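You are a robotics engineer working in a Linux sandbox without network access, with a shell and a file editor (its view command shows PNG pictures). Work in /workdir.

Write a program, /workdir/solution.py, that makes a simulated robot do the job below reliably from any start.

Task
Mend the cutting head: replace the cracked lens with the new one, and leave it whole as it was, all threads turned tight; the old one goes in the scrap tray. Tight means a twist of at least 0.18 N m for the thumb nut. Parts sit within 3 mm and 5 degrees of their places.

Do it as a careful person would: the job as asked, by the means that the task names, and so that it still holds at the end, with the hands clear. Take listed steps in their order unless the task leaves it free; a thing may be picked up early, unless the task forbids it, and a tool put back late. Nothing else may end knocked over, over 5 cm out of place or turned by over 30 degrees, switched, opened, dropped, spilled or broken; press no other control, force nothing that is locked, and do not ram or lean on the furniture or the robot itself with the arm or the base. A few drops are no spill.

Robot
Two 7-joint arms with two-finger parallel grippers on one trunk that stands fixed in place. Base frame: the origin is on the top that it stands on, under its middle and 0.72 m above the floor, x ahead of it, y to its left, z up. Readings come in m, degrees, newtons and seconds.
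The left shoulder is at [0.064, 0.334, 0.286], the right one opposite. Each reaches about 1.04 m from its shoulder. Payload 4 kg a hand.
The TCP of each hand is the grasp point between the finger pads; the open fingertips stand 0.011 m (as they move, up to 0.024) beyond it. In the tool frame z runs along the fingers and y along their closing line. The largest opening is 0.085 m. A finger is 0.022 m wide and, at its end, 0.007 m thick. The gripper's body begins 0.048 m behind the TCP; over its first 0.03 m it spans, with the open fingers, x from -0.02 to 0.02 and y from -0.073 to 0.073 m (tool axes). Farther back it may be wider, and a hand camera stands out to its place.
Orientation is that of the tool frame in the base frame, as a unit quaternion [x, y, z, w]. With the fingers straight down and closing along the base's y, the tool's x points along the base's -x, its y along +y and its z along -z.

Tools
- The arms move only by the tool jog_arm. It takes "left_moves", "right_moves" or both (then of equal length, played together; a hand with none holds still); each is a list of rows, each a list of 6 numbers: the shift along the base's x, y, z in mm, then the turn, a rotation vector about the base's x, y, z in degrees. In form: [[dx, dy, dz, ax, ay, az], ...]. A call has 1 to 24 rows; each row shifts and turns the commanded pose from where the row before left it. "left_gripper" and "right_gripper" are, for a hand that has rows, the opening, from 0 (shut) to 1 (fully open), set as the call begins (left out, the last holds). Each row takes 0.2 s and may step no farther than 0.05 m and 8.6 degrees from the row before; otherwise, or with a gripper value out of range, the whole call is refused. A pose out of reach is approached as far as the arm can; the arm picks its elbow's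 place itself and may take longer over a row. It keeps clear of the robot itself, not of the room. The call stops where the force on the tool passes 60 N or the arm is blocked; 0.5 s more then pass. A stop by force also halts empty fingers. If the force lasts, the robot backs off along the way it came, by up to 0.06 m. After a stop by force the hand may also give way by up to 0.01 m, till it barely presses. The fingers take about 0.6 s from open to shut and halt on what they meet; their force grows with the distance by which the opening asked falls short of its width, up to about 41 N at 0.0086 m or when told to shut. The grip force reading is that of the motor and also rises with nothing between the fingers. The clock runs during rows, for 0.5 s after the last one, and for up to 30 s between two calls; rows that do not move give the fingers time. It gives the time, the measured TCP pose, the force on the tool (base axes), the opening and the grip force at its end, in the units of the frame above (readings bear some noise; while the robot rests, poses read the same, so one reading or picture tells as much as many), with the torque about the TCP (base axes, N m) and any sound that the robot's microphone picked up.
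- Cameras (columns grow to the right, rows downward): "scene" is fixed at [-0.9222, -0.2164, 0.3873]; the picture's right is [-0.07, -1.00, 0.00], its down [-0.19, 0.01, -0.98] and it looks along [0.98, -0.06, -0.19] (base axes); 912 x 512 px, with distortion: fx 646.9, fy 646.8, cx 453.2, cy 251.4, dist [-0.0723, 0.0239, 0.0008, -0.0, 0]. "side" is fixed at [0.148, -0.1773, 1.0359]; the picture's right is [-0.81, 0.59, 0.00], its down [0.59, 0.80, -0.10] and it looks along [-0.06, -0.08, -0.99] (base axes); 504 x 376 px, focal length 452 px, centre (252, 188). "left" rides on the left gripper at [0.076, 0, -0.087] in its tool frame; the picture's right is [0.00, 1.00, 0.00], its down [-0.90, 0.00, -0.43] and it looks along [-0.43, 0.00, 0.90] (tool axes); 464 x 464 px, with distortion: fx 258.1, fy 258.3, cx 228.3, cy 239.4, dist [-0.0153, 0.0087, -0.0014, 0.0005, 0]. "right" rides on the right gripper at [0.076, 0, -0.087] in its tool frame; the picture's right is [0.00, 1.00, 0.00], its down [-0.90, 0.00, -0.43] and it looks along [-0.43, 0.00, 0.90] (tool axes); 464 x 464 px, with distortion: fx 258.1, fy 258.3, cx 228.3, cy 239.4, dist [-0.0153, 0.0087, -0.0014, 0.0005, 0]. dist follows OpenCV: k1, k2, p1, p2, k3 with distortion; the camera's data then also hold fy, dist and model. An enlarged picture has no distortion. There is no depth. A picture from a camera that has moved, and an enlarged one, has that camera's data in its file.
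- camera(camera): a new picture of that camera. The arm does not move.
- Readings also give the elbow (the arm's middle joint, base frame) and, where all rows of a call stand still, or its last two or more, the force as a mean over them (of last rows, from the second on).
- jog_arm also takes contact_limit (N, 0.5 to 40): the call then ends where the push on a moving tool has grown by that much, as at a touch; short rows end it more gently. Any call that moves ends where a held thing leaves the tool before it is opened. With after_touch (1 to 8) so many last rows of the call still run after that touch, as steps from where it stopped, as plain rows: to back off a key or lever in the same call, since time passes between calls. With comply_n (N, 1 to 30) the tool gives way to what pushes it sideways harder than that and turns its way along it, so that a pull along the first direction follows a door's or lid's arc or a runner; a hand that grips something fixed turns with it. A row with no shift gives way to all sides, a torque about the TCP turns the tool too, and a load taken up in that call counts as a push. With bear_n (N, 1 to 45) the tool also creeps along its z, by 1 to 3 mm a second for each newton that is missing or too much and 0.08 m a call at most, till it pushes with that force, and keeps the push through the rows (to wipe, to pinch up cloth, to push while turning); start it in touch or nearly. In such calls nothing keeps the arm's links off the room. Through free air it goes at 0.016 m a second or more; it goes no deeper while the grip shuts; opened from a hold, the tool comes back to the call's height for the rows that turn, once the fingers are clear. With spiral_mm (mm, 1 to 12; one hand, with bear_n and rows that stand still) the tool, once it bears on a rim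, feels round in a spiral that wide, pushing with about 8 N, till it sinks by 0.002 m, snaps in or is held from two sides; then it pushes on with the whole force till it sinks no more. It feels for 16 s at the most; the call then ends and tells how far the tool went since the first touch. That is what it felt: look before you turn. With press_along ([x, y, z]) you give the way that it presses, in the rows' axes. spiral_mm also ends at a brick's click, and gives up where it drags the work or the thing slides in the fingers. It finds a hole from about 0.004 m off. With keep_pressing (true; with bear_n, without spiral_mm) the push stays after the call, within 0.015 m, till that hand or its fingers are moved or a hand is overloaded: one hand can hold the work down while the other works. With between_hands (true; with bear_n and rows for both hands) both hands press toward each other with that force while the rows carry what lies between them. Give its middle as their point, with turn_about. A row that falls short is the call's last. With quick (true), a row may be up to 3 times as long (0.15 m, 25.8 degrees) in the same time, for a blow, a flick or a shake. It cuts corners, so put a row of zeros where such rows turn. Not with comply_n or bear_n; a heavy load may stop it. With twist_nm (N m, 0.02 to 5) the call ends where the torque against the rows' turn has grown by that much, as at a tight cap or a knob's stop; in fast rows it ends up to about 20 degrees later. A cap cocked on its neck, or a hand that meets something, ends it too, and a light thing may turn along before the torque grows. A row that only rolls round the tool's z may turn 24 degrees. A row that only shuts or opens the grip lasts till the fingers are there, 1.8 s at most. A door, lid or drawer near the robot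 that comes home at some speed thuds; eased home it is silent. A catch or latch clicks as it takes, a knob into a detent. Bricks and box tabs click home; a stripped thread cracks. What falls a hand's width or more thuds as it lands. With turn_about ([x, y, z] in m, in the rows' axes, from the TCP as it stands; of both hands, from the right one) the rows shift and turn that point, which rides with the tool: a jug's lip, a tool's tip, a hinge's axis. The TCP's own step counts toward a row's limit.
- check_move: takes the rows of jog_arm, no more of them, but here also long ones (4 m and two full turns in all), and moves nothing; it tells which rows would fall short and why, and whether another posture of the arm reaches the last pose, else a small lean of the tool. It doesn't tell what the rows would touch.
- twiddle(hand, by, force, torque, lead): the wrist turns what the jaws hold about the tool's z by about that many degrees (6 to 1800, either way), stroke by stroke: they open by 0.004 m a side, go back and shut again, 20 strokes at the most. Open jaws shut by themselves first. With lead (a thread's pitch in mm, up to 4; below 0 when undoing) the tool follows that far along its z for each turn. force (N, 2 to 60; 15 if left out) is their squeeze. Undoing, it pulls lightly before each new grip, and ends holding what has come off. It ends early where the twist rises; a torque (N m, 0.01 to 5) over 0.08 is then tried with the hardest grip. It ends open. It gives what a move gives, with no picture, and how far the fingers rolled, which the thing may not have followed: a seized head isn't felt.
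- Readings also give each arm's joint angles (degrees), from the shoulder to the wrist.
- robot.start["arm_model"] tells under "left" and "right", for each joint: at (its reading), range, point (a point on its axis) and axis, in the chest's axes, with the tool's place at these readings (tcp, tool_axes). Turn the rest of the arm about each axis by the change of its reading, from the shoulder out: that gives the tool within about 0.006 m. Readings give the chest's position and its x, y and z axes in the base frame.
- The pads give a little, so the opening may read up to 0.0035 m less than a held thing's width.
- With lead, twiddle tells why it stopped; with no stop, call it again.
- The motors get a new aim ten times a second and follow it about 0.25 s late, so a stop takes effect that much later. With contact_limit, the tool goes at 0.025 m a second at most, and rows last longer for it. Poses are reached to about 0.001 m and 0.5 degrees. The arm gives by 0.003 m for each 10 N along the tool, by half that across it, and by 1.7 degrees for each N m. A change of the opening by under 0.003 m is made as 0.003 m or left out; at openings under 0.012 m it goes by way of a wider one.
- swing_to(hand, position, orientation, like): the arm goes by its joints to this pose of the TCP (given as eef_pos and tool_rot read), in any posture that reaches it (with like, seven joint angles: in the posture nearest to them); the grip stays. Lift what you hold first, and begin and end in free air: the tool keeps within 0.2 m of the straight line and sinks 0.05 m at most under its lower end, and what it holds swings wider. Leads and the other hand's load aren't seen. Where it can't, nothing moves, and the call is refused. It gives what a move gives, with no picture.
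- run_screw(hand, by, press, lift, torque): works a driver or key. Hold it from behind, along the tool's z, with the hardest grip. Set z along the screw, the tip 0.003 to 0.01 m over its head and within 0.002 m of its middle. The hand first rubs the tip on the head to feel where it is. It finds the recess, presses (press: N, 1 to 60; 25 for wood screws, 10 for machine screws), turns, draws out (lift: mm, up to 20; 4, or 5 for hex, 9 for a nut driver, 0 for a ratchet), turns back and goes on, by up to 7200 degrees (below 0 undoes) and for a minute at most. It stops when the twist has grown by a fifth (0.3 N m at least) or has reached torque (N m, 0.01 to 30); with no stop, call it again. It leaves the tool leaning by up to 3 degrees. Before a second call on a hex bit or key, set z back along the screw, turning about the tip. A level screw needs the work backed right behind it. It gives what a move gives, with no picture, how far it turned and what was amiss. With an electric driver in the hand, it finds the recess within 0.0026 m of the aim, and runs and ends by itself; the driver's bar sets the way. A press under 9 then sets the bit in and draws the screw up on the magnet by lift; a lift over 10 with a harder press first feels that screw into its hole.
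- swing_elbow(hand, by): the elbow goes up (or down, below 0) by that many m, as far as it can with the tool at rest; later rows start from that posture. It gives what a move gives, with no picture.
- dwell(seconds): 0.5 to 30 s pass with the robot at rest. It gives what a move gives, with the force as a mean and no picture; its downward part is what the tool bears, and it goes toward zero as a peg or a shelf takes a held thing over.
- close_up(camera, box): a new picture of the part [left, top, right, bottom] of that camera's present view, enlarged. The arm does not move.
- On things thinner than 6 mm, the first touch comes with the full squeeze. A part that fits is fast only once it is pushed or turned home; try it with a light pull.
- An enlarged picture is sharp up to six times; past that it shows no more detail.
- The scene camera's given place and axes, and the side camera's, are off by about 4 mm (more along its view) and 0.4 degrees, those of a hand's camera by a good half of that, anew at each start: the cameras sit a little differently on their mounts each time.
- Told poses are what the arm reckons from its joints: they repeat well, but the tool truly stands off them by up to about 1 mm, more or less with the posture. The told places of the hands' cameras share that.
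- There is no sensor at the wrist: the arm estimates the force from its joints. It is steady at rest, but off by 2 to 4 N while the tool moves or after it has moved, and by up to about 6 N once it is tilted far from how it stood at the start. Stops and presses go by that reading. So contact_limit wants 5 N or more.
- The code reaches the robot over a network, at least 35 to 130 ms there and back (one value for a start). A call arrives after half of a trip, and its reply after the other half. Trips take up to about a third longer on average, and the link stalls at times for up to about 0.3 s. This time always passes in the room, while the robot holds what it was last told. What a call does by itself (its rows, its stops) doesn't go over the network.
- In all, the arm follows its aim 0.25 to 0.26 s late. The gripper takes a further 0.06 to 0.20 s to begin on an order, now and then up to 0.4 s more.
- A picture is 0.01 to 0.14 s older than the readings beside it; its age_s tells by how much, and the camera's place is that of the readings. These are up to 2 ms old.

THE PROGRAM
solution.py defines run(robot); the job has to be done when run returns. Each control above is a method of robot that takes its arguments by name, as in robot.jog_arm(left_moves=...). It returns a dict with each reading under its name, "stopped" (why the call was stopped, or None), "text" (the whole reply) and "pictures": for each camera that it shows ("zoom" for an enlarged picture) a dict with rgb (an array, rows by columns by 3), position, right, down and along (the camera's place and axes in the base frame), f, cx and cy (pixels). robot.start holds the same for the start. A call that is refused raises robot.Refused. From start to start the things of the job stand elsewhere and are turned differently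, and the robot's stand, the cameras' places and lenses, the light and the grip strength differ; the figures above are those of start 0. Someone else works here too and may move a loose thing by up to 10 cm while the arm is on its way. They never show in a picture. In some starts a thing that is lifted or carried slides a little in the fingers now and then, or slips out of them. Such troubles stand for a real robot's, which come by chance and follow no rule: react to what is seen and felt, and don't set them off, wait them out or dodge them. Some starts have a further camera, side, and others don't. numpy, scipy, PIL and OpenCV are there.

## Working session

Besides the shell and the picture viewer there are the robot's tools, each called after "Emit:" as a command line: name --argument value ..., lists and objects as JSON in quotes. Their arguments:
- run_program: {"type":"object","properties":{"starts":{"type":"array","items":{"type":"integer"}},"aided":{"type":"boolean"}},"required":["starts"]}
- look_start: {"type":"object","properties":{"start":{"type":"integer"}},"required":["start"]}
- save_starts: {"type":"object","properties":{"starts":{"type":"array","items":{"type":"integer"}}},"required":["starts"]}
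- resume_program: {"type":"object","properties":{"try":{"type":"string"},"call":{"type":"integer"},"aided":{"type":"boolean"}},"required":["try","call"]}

Start 0 reads:
clock: 0.0
left_eef_pos: [0.4588, -0.0335, 0.3871]
left_tool_rot: [0.0, 1.0, 0.0, 0.0]
left_force: [0.0, 0.4, 0.1]
left_ft_torque: [-0.04, 0.0, 0.01]
left_width: 0.0852
left_gripper_force: 0.1
left_joint angles: [42.1, 33.3, -0.3, 45.9, 0.2, 100.8, 137.7]
left_elbow: [0.235, 0.179, 0.638]
right_eef_pos: [0.4239, -0.6216, 0.296]
right_tool_rot: [0.0, 1.0, 0.0, 0.0]
right_force: [0.0, 0.2, -0.2]
right_ft_torque: [-0.03, -0.02, 0.0]
right_width: 0.0852
right_gripper_force: 0.1
right_joint angles: [-31.2, 22.3, 11.6, 80.8, -4.5, 77.4, -137.1]
right_elbow: [0.194, -0.418, 0.675]
chest position: [0.0, 0.0, 0.2859]
chest axes: [[1.0, -0.0002, 0.0], [0.0002, 1.0, 0.0], [0.0, 0.0, 1.0]]
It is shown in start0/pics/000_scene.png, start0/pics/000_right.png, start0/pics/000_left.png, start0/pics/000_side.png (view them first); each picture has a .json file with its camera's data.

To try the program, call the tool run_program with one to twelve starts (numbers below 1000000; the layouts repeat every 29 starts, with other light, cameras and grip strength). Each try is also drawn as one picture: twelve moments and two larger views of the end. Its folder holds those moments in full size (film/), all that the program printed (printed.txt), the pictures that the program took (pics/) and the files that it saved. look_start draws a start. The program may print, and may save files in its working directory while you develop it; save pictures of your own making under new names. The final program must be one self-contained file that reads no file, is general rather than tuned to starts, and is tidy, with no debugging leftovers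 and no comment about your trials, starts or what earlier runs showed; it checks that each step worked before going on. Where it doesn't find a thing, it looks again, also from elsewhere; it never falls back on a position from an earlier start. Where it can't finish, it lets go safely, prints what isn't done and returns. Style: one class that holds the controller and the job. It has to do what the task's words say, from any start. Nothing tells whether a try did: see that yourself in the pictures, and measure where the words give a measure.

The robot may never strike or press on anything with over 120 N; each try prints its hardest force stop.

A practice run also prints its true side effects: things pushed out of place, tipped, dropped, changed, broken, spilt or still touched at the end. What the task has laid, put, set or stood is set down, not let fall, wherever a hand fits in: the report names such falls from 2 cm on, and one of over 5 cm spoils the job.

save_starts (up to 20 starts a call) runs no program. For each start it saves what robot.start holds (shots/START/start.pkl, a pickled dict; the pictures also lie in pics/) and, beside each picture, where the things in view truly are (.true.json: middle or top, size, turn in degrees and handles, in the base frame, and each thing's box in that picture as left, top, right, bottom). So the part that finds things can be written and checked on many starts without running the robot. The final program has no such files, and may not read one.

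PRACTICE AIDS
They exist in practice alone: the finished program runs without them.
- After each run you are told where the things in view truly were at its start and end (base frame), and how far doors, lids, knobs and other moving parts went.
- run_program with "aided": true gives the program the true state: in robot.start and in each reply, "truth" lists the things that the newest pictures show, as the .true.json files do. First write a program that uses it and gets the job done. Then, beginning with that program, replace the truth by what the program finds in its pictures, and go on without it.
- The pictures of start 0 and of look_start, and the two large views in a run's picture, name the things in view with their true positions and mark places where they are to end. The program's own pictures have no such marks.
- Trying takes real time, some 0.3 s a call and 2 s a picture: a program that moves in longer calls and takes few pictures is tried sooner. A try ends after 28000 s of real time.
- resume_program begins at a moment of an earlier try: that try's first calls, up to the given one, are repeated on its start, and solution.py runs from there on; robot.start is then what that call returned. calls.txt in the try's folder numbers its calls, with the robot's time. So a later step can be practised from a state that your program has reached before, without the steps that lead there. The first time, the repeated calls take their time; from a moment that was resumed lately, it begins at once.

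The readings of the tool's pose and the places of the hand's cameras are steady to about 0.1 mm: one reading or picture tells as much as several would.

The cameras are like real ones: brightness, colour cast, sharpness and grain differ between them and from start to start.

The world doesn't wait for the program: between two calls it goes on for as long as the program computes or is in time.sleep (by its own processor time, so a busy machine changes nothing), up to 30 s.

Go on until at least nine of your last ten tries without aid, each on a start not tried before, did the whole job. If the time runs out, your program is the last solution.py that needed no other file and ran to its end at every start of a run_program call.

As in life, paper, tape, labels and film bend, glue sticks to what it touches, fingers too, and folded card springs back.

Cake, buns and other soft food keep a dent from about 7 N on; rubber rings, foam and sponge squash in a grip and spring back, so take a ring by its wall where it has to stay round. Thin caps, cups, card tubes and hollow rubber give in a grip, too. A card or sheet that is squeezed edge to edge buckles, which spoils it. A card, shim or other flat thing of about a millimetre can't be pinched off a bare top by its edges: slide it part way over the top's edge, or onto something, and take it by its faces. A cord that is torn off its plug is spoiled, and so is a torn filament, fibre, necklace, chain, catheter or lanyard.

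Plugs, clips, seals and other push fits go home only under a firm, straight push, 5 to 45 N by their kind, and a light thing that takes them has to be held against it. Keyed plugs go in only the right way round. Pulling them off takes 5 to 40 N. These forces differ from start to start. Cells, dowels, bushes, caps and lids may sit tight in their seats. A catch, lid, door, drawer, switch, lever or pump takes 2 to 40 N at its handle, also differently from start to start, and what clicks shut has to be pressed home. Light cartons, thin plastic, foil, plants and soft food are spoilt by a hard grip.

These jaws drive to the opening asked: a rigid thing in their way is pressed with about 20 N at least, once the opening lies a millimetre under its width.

```bash
cd /workdir; ls -laR . | head -50; cat start0/pics/*.json; nproc; free -g; python3 -c "import cv2, scipy, numpy; print(cv2.__version__, scipy.__version__, numpy.__version__)"
```

```text
.:
total 16
drwxr-xr-x  4 agent agent 4096 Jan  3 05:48 .
drwxr-xr-x 22 root  root  4096 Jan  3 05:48 ..
drwxr-xr-x  2 agent agent 4096 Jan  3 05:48 pics
drwxr-xr-x  3 agent agent 4096 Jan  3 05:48 start0

./pics:
total 8
drwxr-xr-x 2 agent agent 4096 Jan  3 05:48 .
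drwxr-xr-x 4 agent agent 4096 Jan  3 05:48 ..

./start0:
total 12
drwxr-xr-x 3 agent agent 4096 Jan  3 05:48 .
drwxr-xr-x 4 agent agent 4096 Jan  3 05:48 ..
drwxr-xr-x 2 agent agent 4096 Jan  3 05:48 pics

./start0/pics:
total 1552
drwxr-xr-x 2 agent agent   4096 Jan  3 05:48 .
drwxr-xr-x 3 agent agent   4096 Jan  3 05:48 ..
-rw-r--r-- 1 agent agent    274 Jan  1  1970 000_left.json
-rw-r--r-- 1 agent agent 325886 Jan  1  1970 000_left.png
-rw-r--r-- 1 agent agent    275 Jan  1  1970 000_right.json
-rw-r--r-- 1 agent agent 327145 Jan  1  1970 000_right.png
-rw-r--r-- 1 agent agent    277 Jan  1  1970 000_scene.json
-rw-r--r-- 1 agent agent 651276 Jan  1  1970 000_scene.png
-rw-r--r-- 1 agent agent    196 Jan  1  1970 000_side.json
-rw-r--r-- 1 agent agent 250637 Jan  1  1970 000_side.png
{"position": [0.3843, -0.0339, 0.4745], "right": [-0.0012, 1.0, 0.0004], "down": [0.9019, 0.001, 0.4318], "along": [0.4318, 0.0009, -0.9019], "f": 258.1, "cx": 228.3, "cy": 239.4, "fy": 258.3, "dist": [-0.0153, 0.0087, -0.0014, 0.0005, 0], "model": "radial", "age_s": 0.086}{"position": [0.3476, -0.6214, 0.3836], "right": [-0.0006, 1.0, 0.0004], "down": [0.9021, 0.0004, 0.4315], "along": [0.4315, 0.0006, -0.9021], "f": 258.1, "cx": 228.3, "cy": 239.4, "fy": 258.3, "dist": [-0.0153, 0.0087, -0.0014, 0.0005, 0], "model": "radial", "age_s": 0.113}{"position": [-0.9222, -0.2164, 0.3873], "right": [-0.0661, -0.9978, 0.0], "down": [-0.1902, 0.0126, -0.9817], "along": [0.9795, -0.0649, -0.1906], "f": 646.9, "cx": 453.2, "cy": 251.4, "fy": 646.8, "dist": [-0.0723, 0.0239, 0.0008, -0.0, 0], "model": "radial", "age_s": 0.093}{"position": [0.148, -0.1773, 1.0359], "right": [-0.8071, 0.5904, 0.0], "down": [0.5872, 0.8028, -0.104], "along": [-0.0614, -0.084, -0.9946], "f": 451.9, "cx": 252.0, "cy": 188.0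, "age_s": 0.112}2
               total        used        free      shared  buff/cache   available
Mem:               3           0           3           0           0           3
Swap:              0           0           0
4.12.0 1.16.1 2.3.5
```

View /workdir/start0/pics/000_scene.png

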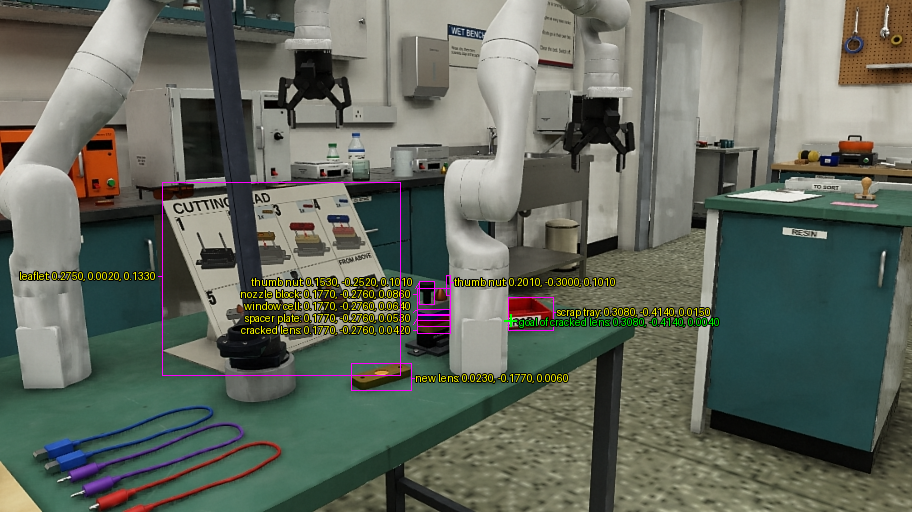

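View /workdir/start0/pics/000_right.png

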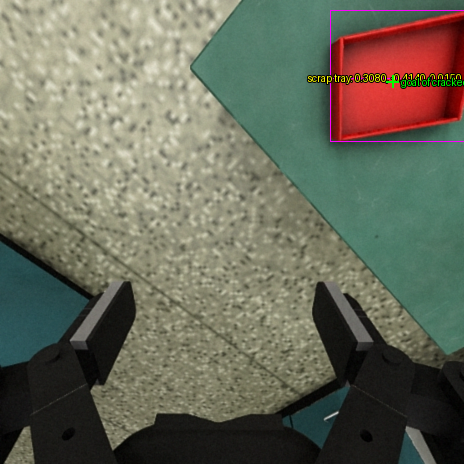

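View /workdir/start0/pics/000_left.png

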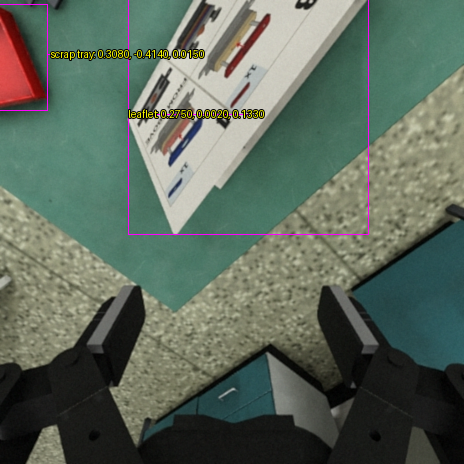

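View /workdir/start0/pics/000_side.png

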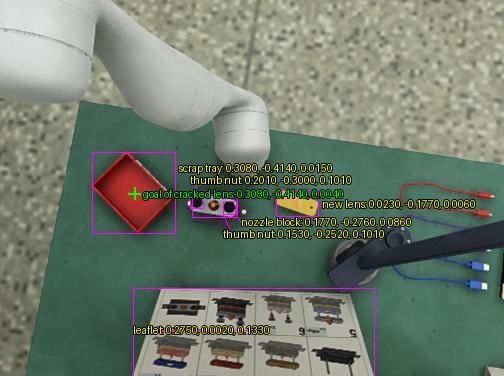

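Emit:
save_starts --starts '[0,1,2,3,4,5,6,7,8,9,10,11,12,13,14,15,16,17,18,19]'

```text
shots/0: start.pkl, pics/000_scene.true.json, pics/000_right.true.json, pics/000_left.true.json, pics/000_side.true.json
shots/1: start.pkl, pics/000_scene.true.json, pics/000_right.true.json, pics/000_left.true.json, pics/000_side.true.json
shots/2: start.pkl, pics/000_scene.true.json, pics/000_right.true.json, pics/000_left.true.json, pics/000_side.true.json
shots/3: start.pkl, pics/000_scene.true.json, pics/000_right.true.json, pics/000_left.true.json, pics/000_side.true.json
shots/4: start.pkl, pics/000_scene.true.json, pics/000_right.true.json, pics/000_left.true.json, pics/000_side.true.json
shots/5: start.pkl, pics/000_scene.true.json, pics/000_right.true.json, pics/000_left.true.json, pics/000_side.true.json
shots/6: start.pkl, pics/000_scene.true.json, pics/000_right.true.json, pics/000_left.true.json, pics/000_side.true.json
shots/7: start.pkl, pics/000_scene.true.json, pics/000_right.true.json, pics/000_left.true.json, pics/000_side.true.json
shots/8: start.pkl, pics/000_scene.true.json, pics/000_right.true.json, pics/000_left.true.json, pics/000_side.true.json
shots/9: start.pkl, pics/000_scene.true.json, pics/000_right.true.json, pics/000_left.true.json, pics/000_side.true.json
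shots/10: start.pkl, pics/000_scene.true.json, pics/000_right.true.json, pics/000_left.true.json, pics/000_side.true.json
shots/11: start.pkl, pics/000_scene.true.json, pics/000_right.true.json, pics/000_left.true.json, pics/000_side.true.json
shots/12: start.pkl, pics/000_scene.true.json, pics/000_right.true.json, pics/000_left.true.json, pics/000_side.true.json
shots/13: start.pkl, pics/000_scene.true.json, pics/000_right.true.json, pics/000_left.true.json, pics/000_side.true.json
shots/14: start.pkl, pics/000_scene.true.json, pics/000_right.true.json, pics/000_left.true.json, pics/000_side.true.json
shots/15: start.pkl, pics/000_scene.true.json, pics/000_right.true.json, pics/000_left.true.json, pics/000_side.true.json
shots/16: start.pkl, pics/000_scene.true.json, pics/000_right.true.json, pics/000_left.true.json, pics/000_side.true.json
shots/17: start.pkl, pics/000_scene.true.json, pics/000_right.true.json, pics/000_left.true.json, pics/000_side.true.json
shots/18: start.pkl, pics/000_scene.true.json, pics/000_right.true.json, pics/000_left.true.json, pics/000_side.true.json
shots/19: start.pkl, pics/000_scene.true.json, pics/000_right.true.json, pics/000_left.true.json, pics/000_side.true.json
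```

Emit:
save_starts --starts '[20,21,22,23,24,25,26,27,28]'

```text
shots/20: start.pkl, pics/000_scene.true.json, pics/000_right.true.json, pics/000_left.true.json, pics/000_side.true.json
shots/21: start.pkl, pics/000_scene.true.json, pics/000_right.true.json, pics/000_left.true.json, pics/000_side.true.json
shots/22: start.pkl, pics/000_scene.true.json, pics/000_right.true.json, pics/000_left.true.json, pics/000_side.true.json
shots/23: start.pkl, pics/000_scene.true.json, pics/000_right.true.json, pics/000_left.true.json, pics/000_side.true.json
shots/24: start.pkl, pics/000_scene.true.json, pics/000_right.true.json, pics/000_left.true.json, pics/000_side.true.json
shots/25: start.pkl, pics/000_scene.true.json, pics/000_right.true.json, pics/000_left.true.json, pics/000_side.true.json
shots/26: start.pkl, pics/000_scene.true.json, pics/000_right.true.json, pics/000_left.true.json, pics/000_side.true.json
shots/27: start.pkl, pics/000_scene.true.json, pics/000_right.true.json, pics/000_left.true.json, pics/000_side.true.json
shots/28: start.pkl, pics/000_scene.true.json, pics/000_right.true.json, pics/000_left.true.json, pics/000_side.true.json
```

```bash
cd /workdir; ls shots/0 shots/0/pics; cat shots/0/pics/000_side.true.json; echo; python3 -c "
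import pickle,pprint
d=pickle.load(open('shots/0/start.pkl','rb'))
for k,v in d.items():
    if k=='pictures':
        for c,p in v.items(): print(c,{a:(b if a!='rgb' else b.shape) for a,b in p.items()})
    else: print(k,':',v)
"
```

```text
shots/0:
pics
start.pkl

shots/0/pics:
000_left.json
000_left.png
000_left.true.json
000_right.json
000_right.png
000_right.true.json
000_scene.json
000_scene.png
000_scene.true.json
000_side.json
000_side.png
000_side.true.json
{"time_s": 0.0, "things": [{"name": "new lens", "centre": [0.023, -0.177, 0.006], "size": [0.092, 0.036, 0.012], "yaw": 125.0, "tilt": 0, "foot_top_z": [0.0, 0.012], "box": [276, 190, 318, 216]}, {"name": "spacer plate", "centre": [0.177, -0.276, 0.053], "size": [0.092, 0.036, 0.01], "yaw": -45.0, "tilt": 0, "foot_top_z": [0.048, 0.058]}, {"name": "window cell", "centre": [0.177, -0.276, 0.064], "size": [0.092, 0.036, 0.012], "yaw": -45.0, "tilt": 0, "foot_top_z": [0.058, 0.07]}, {"name": "nozzle block", "centre": [0.177, -0.276, 0.086], "size": [0.092, 0.036, 0.033], "yaw": -45.0, "tilt": 0, "foot_top_z": [0.07, 0.103], "box": [192, 194, 237, 217]}, {"name": "thumb nut", "centre": [0.153, -0.252, 0.101], "size": [0.026, 0.026, 0.035], "yaw": -45.0, "tilt": 0, "foot_top_z": [0.084, 0.119], "box": [223, 201, 236, 214]}, {"name": "thumb nut", "centre": [0.201, -0.3, 0.101], "size": [0.026, 0.026, 0.035], "yaw": -45.0, "tilt": 0, "foot_top_z": [0.084, 0.119], "box": [190, 196, 203, 208]}, {"name": "cracked lens", "centre": [0.177, -0.276, 0.042], "size": [0.092, 0.036, 0.012], "yaw": -45.0, "tilt": 0, "foot_top_z": [0.036, 0.048]}, {"name": "scrap", "top": [0.308, -0.414, 0.004], "size": [0.134, 0.094], "yaw": -81.0}, {"name": "leaflet", "centre": [0.275, 0.002, 0.133], "size": [0.42, 0.193, 0.265], "yaw": -38.0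, "tilt": 0, "foot_top_z": [0.0, 0.265], "box": [133, 288, 374, 376]}, {"name": "scrap tray", "centre": [0.308, -0.414, 0.015], "size": [0.15, 0.11, 0.03], "yaw": -81.0, "tilt": 0, "foot_top_z": [0.0, 0.03], "box": [92, 152, 175, 233]}]}
stopped : None
text : clock: 0.0
left_eef_pos: [0.4588, -0.0335, 0.3871]
left_tool_rot: [0.0, 1.0, 0.0, 0.0]
left_force: [0.0, 0.4, 0.1]
left_ft_torque: [-0.04, 0.0, 0.01]
left_width: 0.0852
left_gripper_force: 0.1
left_joint angles: [42.1, 33.3, -0.3, 45.9, 0.2, 100.8, 137.7]
left_elbow: [0.235, 0.179, 0.638]
right_eef_pos: [0.4239, -0.6216, 0.296]
right_tool_rot: [0.0, 1.0, 0.0, 0.0]
right_force: [0.0, 0.2, -0.2]
right_ft_torque: [-0.03, -0.02, 0.0]
right_width: 0.0852
right_gripper_force: 0.1
right_joint angles: [-31.2, 22.3, 11.6, 80.8, -4.5, 77.4, -137.1]
right_elbow: [0.194, -0.418, 0.675]
chest position: [0.0, 0.0, 0.2859]
chest axes: [[1.0, -0.0002, 0.0], [0.0002, 1.0, 0.0], [0.0, 0.0, 1.0]]
clock : 0.0
left_eef_pos : [0.4588, -0.0335, 0.3871]
left_tool_rot : [0.0, 1.0, 0.0, 0.0]
left_force : [0.0, 0.4, 0.1]
left_ft_torque : [-0.04, 0.0, 0.01]
left_width : 0.0852
left_gripper_force : 0.1
left_joint angles : [42.1, 33.3, -0.3, 45.9, 0.2, 100.8, 137.7]
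left_elbow : [0.235, 0.179, 0.638]
right_eef_pos : [0.4239, -0.6216, 0.296]
right_tool_rot : [0.0, 1.0, 0.0, 0.0]
right_force : [0.0, 0.2, -0.2]
right_ft_torque : [-0.03, -0.02, 0.0]
right_width : 0.0852
right_gripper_force : 0.1
right_joint angles : [-31.2, 22.3, 11.6, 80.8, -4.5, 77.4, -137.1]
right_elbow : [0.194, -0.418, 0.675]
chest position : [0.0, 0.0, 0.2859]
chest axes : [[1.0, -0.0002, 0.0], [0.0002, 1.0, 0.0], [0.0, 0.0, 1.0]]
scene {'position': array([-0.9222, -0.2164,  0.3873]), 'right': array([-0.0661, -0.9978,  0.    ]), 'down': array([-0.1902,  0.0126, -0.9817]), 'along': array([ 0.9795, -0.0649, -0.1906]), 'f': 646.9, 'cx': 453.2, 'cy': 251.4, 'fy': 646.8, 'dist': array([-0.0723,  0.0239,  0.0008, -0.    ,  0.    ]), 'model': 'radial', 'age_s': 0.093, 'rgb': (512, 912, 3)}
right {'position': array([ 0.3476, -0.6214,  0.3836]), 'right': array([-6.e-04,  1.e+00,  4.e-04]), 'down': array([9.021e-01, 4.000e-04, 4.315e-01]), 'along': array([ 4.315e-01,  6.000e-04, -9.021e-01]), 'f': 258.1, 'cx': 228.3, 'cy': 239.4, 'fy': 258.3, 'dist': array([-0.0153,  0.0087, -0.0014,  0.0005,  0.    ]), 'model': 'radial', 'age_s': 0.113, 'rgb': (464, 464, 3)}
left {'position': array([ 0.3843, -0.0339,  0.4745]), 'right': array([-1.2e-03,  1.0e+00,  4.0e-04]), 'down': array([0.9019, 0.001 , 0.4318]), 'along': array([ 4.318e-01,  9.000e-04, -9.019e-01]), 'f': 258.1, 'cx': 228.3, 'cy': 239.4, 'fy': 258.3, 'dist': array([-0.0153,  0.0087, -0.0014,  0.0005,  0.    ]), 'model': 'radial', 'age_s': 0.086, 'rgb': (464, 464, 3)}
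side {'position': array([ 0.148 , -0.1773,  1.0359]), 'right': array([-0.8071,  0.5904,  0.    ]), 'down': array([ 0.5872,  0.8028, -0.104 ]), 'along': array([-0.0614, -0.084 , -0.9946]), 'f': 451.9, 'cx': 252.0, 'cy': 188.0, 'age_s': 0.112, 'rgb': (376, 504, 3)}
arm_model : {'left': {'at': [42.09, 33.26, -0.27, 45.89, 0.16, 100.81, 137.68], 'range': [[-175.0, 175.0], [-126.0, 126.0], [-175.0, 175.0], [2.0, 145.0], [-175.0, 175.0], [-117.0, 117.0], [-175.0, 175.0]], 'point': [[0.06, 0.33, -0.1283], [0.0636, 0.334, 0.0], [0.1535, 0.2614, 0.1759], [0.2349, 0.1793, 0.3519], [0.382, 0.0369, 0.3911], [0.4589, -0.0333, 0.4111], [0.4588, -0.0335, 0.2436]], 'axis': [[0.0, 0.0, -1.0], [0.6703, 0.7421, 0.0], [0.4071, -0.3677, 0.8361], [0.6732, 0.7395, -0.0026], [0.7266, -0.6608, 0.1882], [0.6728, 0.7398, 0.0001], [0.0006, -0.0004, -1.0]], 'slides': [False, False, False, False, False, False, False], 'tcp': [0.4589, -0.0335, 0.1016], 'tool_axes': [[-1.0, -0.0005, -0.0006], [-0.0005, 1.0, -0.0004], [0.0006, -0.0004, -1.0]]}, 'right': {'at': [-31.16, 22.26, 11.57, 80.79, -4.46, 77.37, -137.15], 'range': [[-175.0, 175.0], [-126.0, 126.0], [-175.0, 175.0], [2.0, 145.0], [-175.0, 175.0], [-117.0, 117.0], [-175.0, 175.0]], 'point': [[0.06, -0.33, -0.1283], [0.0572, -0.3346, 0.0], [0.1221, -0.3813, 0.1947], [0.1946, -0.4178, 0.389], [0.3479, -0.5514, 0.343], [0.4238, -0.6216, 0.3199], [0.424, -0.6215, 0.1524]], 'axis': [[0.0, 0.0, 1.0], [0.5174, 0.8557, 0.0], [-0.3242, 0.196, -0.9255], [0.6657, 0.7424, -0.076], [-0.7154, 0.6638, 0.2182], [0.6802, 0.733, -0.0001], [-0.0002, 0.0004, 1.0]], 'slides': [False, False, False, False, False, False, False], 'tcp': [0.424, -0.6216, 0.0104], 'tool_axes': [[-1.0, 0.0001, -0.0002], [0.0001, 1.0, -0.0004], [0.0002, -0.0004, -1.0]]}}
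```

```bash
cd /workdir; python3 -c "
import pickle,json,glob
for s in range(29):
    d=pickle.load(open(f'shots/{s}/start.pkl','rb'))
    T={}
    for f in glob.glob(f'shots/{s}/pics/*.true.json'):
        j=json.load(open(f))
        print(s,f,j) if s==1 else None
"

```

```text
1 shots/1/pics/000_side.true.json {'time_s': 0.0, 'things': [{'name': 'new lens', 'centre': [0.344, 0.281, 0.006], 'size': [0.092, 0.036, 0.012], 'yaw': -144.0, 'tilt': 0, 'foot_top_z': [0.0, 0.012], 'box': [266, 228, 297, 257]}, {'name': 'spacer plate', 'centre': [0.22, 0.37, 0.053], 'size': [0.092, 0.036, 0.01], 'yaw': 90.0, 'tilt': 0, 'foot_top_z': [0.048, 0.058]}, {'name': 'window cell', 'centre': [0.22, 0.37, 0.064], 'size': [0.092, 0.036, 0.012], 'yaw': 90.0, 'tilt': 0, 'foot_top_z': [0.058, 0.07]}, {'name': 'nozzle block', 'centre': [0.22, 0.37, 0.086], 'size': [0.092, 0.036, 0.033], 'yaw': 90.0, 'tilt': 0, 'foot_top_z': [0.07, 0.103], 'box': [226, 193, 241, 227]}, {'name': 'thumb nut', 'centre': [0.22, 0.336, 0.101], 'size': [0.026, 0.026, 0.035], 'yaw': 90.0, 'tilt': 0, 'foot_top_z': [0.084, 0.119], 'box': [229, 213, 239, 224]}, {'name': 'thumb nut', 'centre': [0.22, 0.404, 0.101], 'size': [0.026, 0.026, 0.035], 'yaw': 90.0, 'tilt': 0, 'foot_top_z': [0.084, 0.119], 'box': [227, 188, 237, 199]}, {'name': 'cracked lens', 'centre': [0.22, 0.37, 0.042], 'size': [0.092, 0.036, 0.012], 'yaw': 90.0, 'tilt': 0, 'foot_top_z': [0.036, 0.048]}, {'name': 'scrap', 'top': [0.172, 0.508, 0.004], 'size': [0.134, 0.094], 'yaw': 115.0}, {'name': 'red lead', 'centre': [0.32, -0.118, 0.003], 'corners': [[0.299, -0.205, 0.006], [0.341, -0.205, 0.006], [0.336, -0.046, 0.002], [0.3, -0.048, 0.002]], 'top_z': 0.006, 'box': [275, 364, 293, 376]}, {'name': 'purple lead', 'centre': [0.24, -0.118, 0.003], 'corners':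 [[0.219, -0.205, 0.006], [0.261, -0.205, 0.006], [0.263, -0.052, 0.002], [0.221, -0.049, 0.002]], 'top_z': 0.006, 'box': [245, 368, 267, 376]}, {'name': 'red plug', 'centre': [0.341, -0.226, 0.006], 'size': [0.013, 0.013, 0.046], 'yaw': 180.0, 'tilt': 90, 'foot_top_z': [0.0, 0.013]}, {'name': 'red plug', 'centre': [0.299, -0.226, 0.006], 'size': [0.013, 0.013, 0.046], 'yaw': 180.0, 'tilt': 90, 'foot_top_z': [0.0, 0.013]}, {'name': 'blue lead', 'centre': [0.16, -0.118, 0.003], 'corners': [[0.139, -0.205, 0.007], [0.181, -0.205, 0.007], [0.18, -0.048, 0.002], [0.146, -0.048, 0.002]], 'top_z': 0.007, 'box': [217, 370, 235, 376]}, {'name': 'purple plug', 'centre': [0.261, -0.229, 0.006], 'size': [0.013, 0.013, 0.051], 'yaw': 180.0, 'tilt': 90, 'foot_top_z': [0.0, 0.013]}, {'name': 'scrap tray', 'centre': [0.172, 0.508, 0.015], 'size': [0.15, 0.11, 0.03], 'yaw': 115.0, 'tilt': 0, 'foot_top_z': [0.0, 0.03], 'box': [196, 139, 243, 202]}, {'name': 'purple plug', 'centre': [0.219, -0.229, 0.006], 'size': [0.013, 0.013, 0.051], 'yaw': 180.0, 'tilt': 90, 'foot_top_z': [0.0, 0.013]}]}
1 shots/1/pics/000_scene.true.json {'time_s': 0.0, 'things': [{'name': 'new lens', 'centre': [0.344, 0.281, 0.006], 'size': [0.092, 0.036, 0.012], 'yaw': -144.0, 'tilt': 0, 'foot_top_z': [0.0, 0.012], 'box': [365, 303, 399, 324]}, {'name': 'spacer plate', 'centre': [0.22, 0.37, 0.053], 'size': [0.092, 0.036, 0.01], 'yaw': 90.0, 'tilt': 0, 'foot_top_z': [0.048, 0.058], 'box': [440, 286, 479, 301]}, {'name': 'window cell', 'centre': [0.22, 0.37, 0.064], 'size': [0.092, 0.036, 0.012], 'yaw': 90.0, 'tilt': 0, 'foot_top_z': [0.058, 0.07], 'box': [440, 280, 479, 296]}, {'name': 'nozzle block', 'centre': [0.22, 0.37, 0.086], 'size': [0.092, 0.036, 0.033], 'yaw': 90.0, 'tilt': 0, 'foot_top_z': [0.07, 0.103],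 'box': [440, 266, 479, 290]}, {'name': 'thumb nut', 'centre': [0.22, 0.336, 0.101], 'size': [0.026, 0.026, 0.035], 'yaw': 90.0, 'tilt': 0, 'foot_top_z': [0.084, 0.119], 'box': [443, 254, 457, 274]}, {'name': 'thumb nut', 'centre': [0.22, 0.404, 0.101], 'size': [0.026, 0.026, 0.035], 'yaw': 90.0, 'tilt': 0, 'foot_top_z': [0.084, 0.119], 'box': [463, 261, 476, 281]}, {'name': 'cracked lens', 'centre': [0.22, 0.37, 0.042], 'size': [0.092, 0.036, 0.012], 'yaw': 90.0, 'tilt': 0, 'foot_top_z': [0.036, 0.048], 'box': [440, 291, 479, 307]}, {'name': 'scrap', 'top': [0.172, 0.508, 0.004], 'size': [0.134, 0.094], 'yaw': 115.0}, {'name': 'red lead', 'centre': [0.32, -0.118, 0.003], 'corners': [[0.299, -0.205, 0.006], [0.341, -0.205, 0.006], [0.336, -0.046, 0.002], [0.3, -0.048, 0.002]], 'top_z': 0.006, 'box': [296, 259, 337, 278]}, {'name': 'purple lead', 'centre': [0.24, -0.118, 0.003], 'corners': [[0.219, -0.205, 0.006], [0.261, -0.205, 0.006], [0.263, -0.052, 0.002], [0.221, -0.049, 0.002]], 'top_z': 0.006, 'box': [325, 256, 365, 274]}, {'name': 'red plug', 'centre': [0.341, -0.226, 0.006], 'size': [0.013, 0.013, 0.046], 'yaw': 180.0, 'tilt': 90, 'foot_top_z': [0.0, 0.013], 'box': [289, 257, 298, 264]}, {'name': 'red plug', 'centre': [0.299, -0.226, 0.006], 'size': [0.013, 0.013, 0.046], 'yaw': 180.0, 'tilt': 90, 'foot_top_z': [0.0, 0.013], 'box': [304, 255, 313, 262]}, {'name': 'blue lead', 'centre': [0.16, -0.118, 0.003], 'corners': [[0.139, -0.205, 0.007], [0.181, -0.205, 0.007], [0.18, -0.048, 0.002], [0.146, -0.048, 0.002]], 'top_z': 0.007, 'box': [352, 251, 393, 268]}, {'name': 'purple plug', 'centre': [0.261, -0.229, 0.006], 'size': [0.013, 0.013, 0.051], 'yaw': 180.0, 'tilt': 90, 'foot_top_z': [0.0, 0.013], 'box': [317, 253, 326, 260]}, {'name': 'scrap tray', 'centre':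 [0.172, 0.508, 0.015], 'size': [0.15, 0.11, 0.03], 'yaw': 115.0, 'tilt': 0, 'foot_top_z': [0.0, 0.03], 'box': [473, 303, 572, 350]}, {'name': 'purple plug', 'centre': [0.219, -0.229, 0.006], 'size': [0.013, 0.013, 0.051], 'yaw': 180.0, 'tilt': 90, 'foot_top_z': [0.0, 0.013], 'box': [331, 251, 340, 257]}]}
1 shots/1/pics/000_right.true.json {'time_s': 0.0, 'things': [{'name': 'new lens', 'centre': [0.344, 0.281, 0.006], 'size': [0.092, 0.036, 0.012], 'yaw': -144.0, 'tilt': 0, 'foot_top_z': [0.0, 0.012], 'box': [385, 114, 432, 178]}, {'name': 'spacer plate', 'centre': [0.22, 0.37, 0.053], 'size': [0.092, 0.036, 0.01], 'yaw': 90.0, 'tilt': 0, 'foot_top_z': [0.048, 0.058]}, {'name': 'window cell', 'centre': [0.22, 0.37, 0.064], 'size': [0.092, 0.036, 0.012], 'yaw': 90.0, 'tilt': 0, 'foot_top_z': [0.058, 0.07]}, {'name': 'nozzle block', 'centre': [0.22, 0.37, 0.086], 'size': [0.092, 0.036, 0.033], 'yaw': 90.0, 'tilt': 0, 'foot_top_z': [0.07, 0.103]}, {'name': 'thumb nut', 'centre': [0.22, 0.336, 0.101], 'size': [0.026, 0.026, 0.035], 'yaw': 90.0, 'tilt': 0, 'foot_top_z': [0.084, 0.119]}, {'name': 'thumb nut', 'centre': [0.22, 0.404, 0.101], 'size': [0.026, 0.026, 0.035], 'yaw': 90.0, 'tilt': 0, 'foot_top_z': [0.084, 0.119]}, {'name': 'cracked lens', 'centre': [0.22, 0.37, 0.042], 'size': [0.092, 0.036, 0.012], 'yaw': 90.0, 'tilt': 0, 'foot_top_z': [0.036, 0.048]}, {'name': 'scrap', 'top': [0.172, 0.508, 0.004], 'size': [0.134, 0.094], 'yaw': 115.0}, {'name': 'red lead', 'centre': [0.32, -0.118, 0.003], 'corners': [[0.299, -0.205, 0.006], [0.341, -0.205, 0.006], [0.336, -0.046, 0.002], [0.3, -0.048, 0.002]], 'top_z': 0.006, 'box': [74, 107, 193, 152]}, {'name': 'purple lead', 'centre': [0.24, -0.118, 0.003], 'corners': [[0.219, -0.205, 0.006], [0.261, -0.205, 0.006], [0.263,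 -0.052, 0.002], [0.221, -0.049, 0.002]], 'top_z': 0.006, 'box': [57, 35, 187, 91]}, {'name': 'red plug', 'centre': [0.341, -0.226, 0.006], 'size': [0.013, 0.013, 0.046], 'yaw': 180.0, 'tilt': 90, 'foot_top_z': [0.0, 0.013], 'box': [50, 141, 82, 151]}, {'name': 'red plug', 'centre': [0.299, -0.226, 0.006], 'size': [0.013, 0.013, 0.046], 'yaw': 180.0, 'tilt': 90, 'foot_top_z': [0.0, 0.013], 'box': [41, 109, 76, 120]}, {'name': 'blue lead', 'centre': [0.16, -0.118, 0.003], 'corners': [[0.139, -0.205, 0.007], [0.181, -0.205, 0.007], [0.18, -0.048, 0.002], [0.146, -0.048, 0.002]], 'top_z': 0.007, 'box': [48, -2, 182, 17]}, {'name': 'purple plug', 'centre': [0.261, -0.229, 0.006], 'size': [0.013, 0.013, 0.051], 'yaw': 180.0, 'tilt': 90, 'foot_top_z': [0.0, 0.013], 'box': [29, 77, 68, 89]}, {'name': 'scrap tray', 'centre': [0.172, 0.508, 0.015], 'size': [0.15, 0.11, 0.03], 'yaw': 115.0, 'tilt': 0, 'foot_top_z': [0.0, 0.03]}, {'name': 'purple plug', 'centre': [0.219, -0.229, 0.006], 'size': [0.013, 0.013, 0.051], 'yaw': 180.0, 'tilt': 90, 'foot_top_z': [0.0, 0.013], 'box': [17, 37, 59, 50]}]}
1 shots/1/pics/000_left.true.json {'time_s': 0.0, 'things': [{'name': 'new lens', 'centre': [0.344, 0.281, 0.006], 'size': [0.092, 0.036, 0.012], 'yaw': -144.0, 'tilt': 0, 'foot_top_z': [0.0, 0.012], 'box': [-12, 86, 26, 140]}, {'name': 'spacer plate', 'centre': [0.22, 0.37, 0.053], 'size': [0.092, 0.036, 0.01], 'yaw': 90.0, 'tilt': 0, 'foot_top_z': [0.048, 0.058]}, {'name': 'window cell', 'centre': [0.22, 0.37, 0.064], 'size': [0.092, 0.036, 0.012], 'yaw': 90.0, 'tilt': 0, 'foot_top_z': [0.058, 0.07]}, {'name': 'nozzle block', 'centre': [0.22, 0.37, 0.086], 'size': [0.092, 0.036, 0.033], 'yaw': 90.0, 'tilt': 0, 'foot_top_z': [0.07, 0.103]}, {'name': 'thumb nut', 'centre': [0.22, 0.336, 0.101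], 'size': [0.026, 0.026, 0.035], 'yaw': 90.0, 'tilt': 0, 'foot_top_z': [0.084, 0.119]}, {'name': 'thumb nut', 'centre': [0.22, 0.404, 0.101], 'size': [0.026, 0.026, 0.035], 'yaw': 90.0, 'tilt': 0, 'foot_top_z': [0.084, 0.119]}, {'name': 'cracked lens', 'centre': [0.22, 0.37, 0.042], 'size': [0.092, 0.036, 0.012], 'yaw': 90.0, 'tilt': 0, 'foot_top_z': [0.036, 0.048]}, {'name': 'scrap', 'top': [0.172, 0.508, 0.004], 'size': [0.134, 0.094], 'yaw': 115.0}, {'name': 'red lead', 'centre': [0.32, -0.118, 0.003], 'corners': [[0.299, -0.205, 0.006], [0.341, -0.205, 0.006], [0.336, -0.046, 0.002], [0.3, -0.048, 0.002]], 'top_z': 0.006}, {'name': 'purple lead', 'centre': [0.24, -0.118, 0.003], 'corners': [[0.219, -0.205, 0.006], [0.261, -0.205, 0.006], [0.263, -0.052, 0.002], [0.221, -0.049, 0.002]], 'top_z': 0.006}, {'name': 'red plug', 'centre': [0.341, -0.226, 0.006], 'size': [0.013, 0.013, 0.046], 'yaw': 180.0, 'tilt': 90, 'foot_top_z': [0.0, 0.013]}, {'name': 'red plug', 'centre': [0.299, -0.226, 0.006], 'size': [0.013, 0.013, 0.046], 'yaw': 180.0, 'tilt': 90, 'foot_top_z': [0.0, 0.013]}, {'name': 'blue lead', 'centre': [0.16, -0.118, 0.003], 'corners': [[0.139, -0.205, 0.007], [0.181, -0.205, 0.007], [0.18, -0.048, 0.002], [0.146, -0.048, 0.002]], 'top_z': 0.007}, {'name': 'purple plug', 'centre': [0.261, -0.229, 0.006], 'size': [0.013, 0.013, 0.051], 'yaw': 180.0, 'tilt': 90, 'foot_top_z': [0.0, 0.013]}, {'name': 'scrap tray', 'centre': [0.172, 0.508, 0.015], 'size': [0.15, 0.11, 0.03], 'yaw': 115.0, 'tilt': 0, 'foot_top_z': [0.0, 0.03], 'box': [86, -2, 146, 23]}, {'name': 'purple plug', 'centre': [0.219, -0.229, 0.006], 'size': [0.013, 0.013, 0.051], 'yaw': 180.0, 'tilt': 90, 'foot_top_z': [0.0, 0.013]}]}
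```

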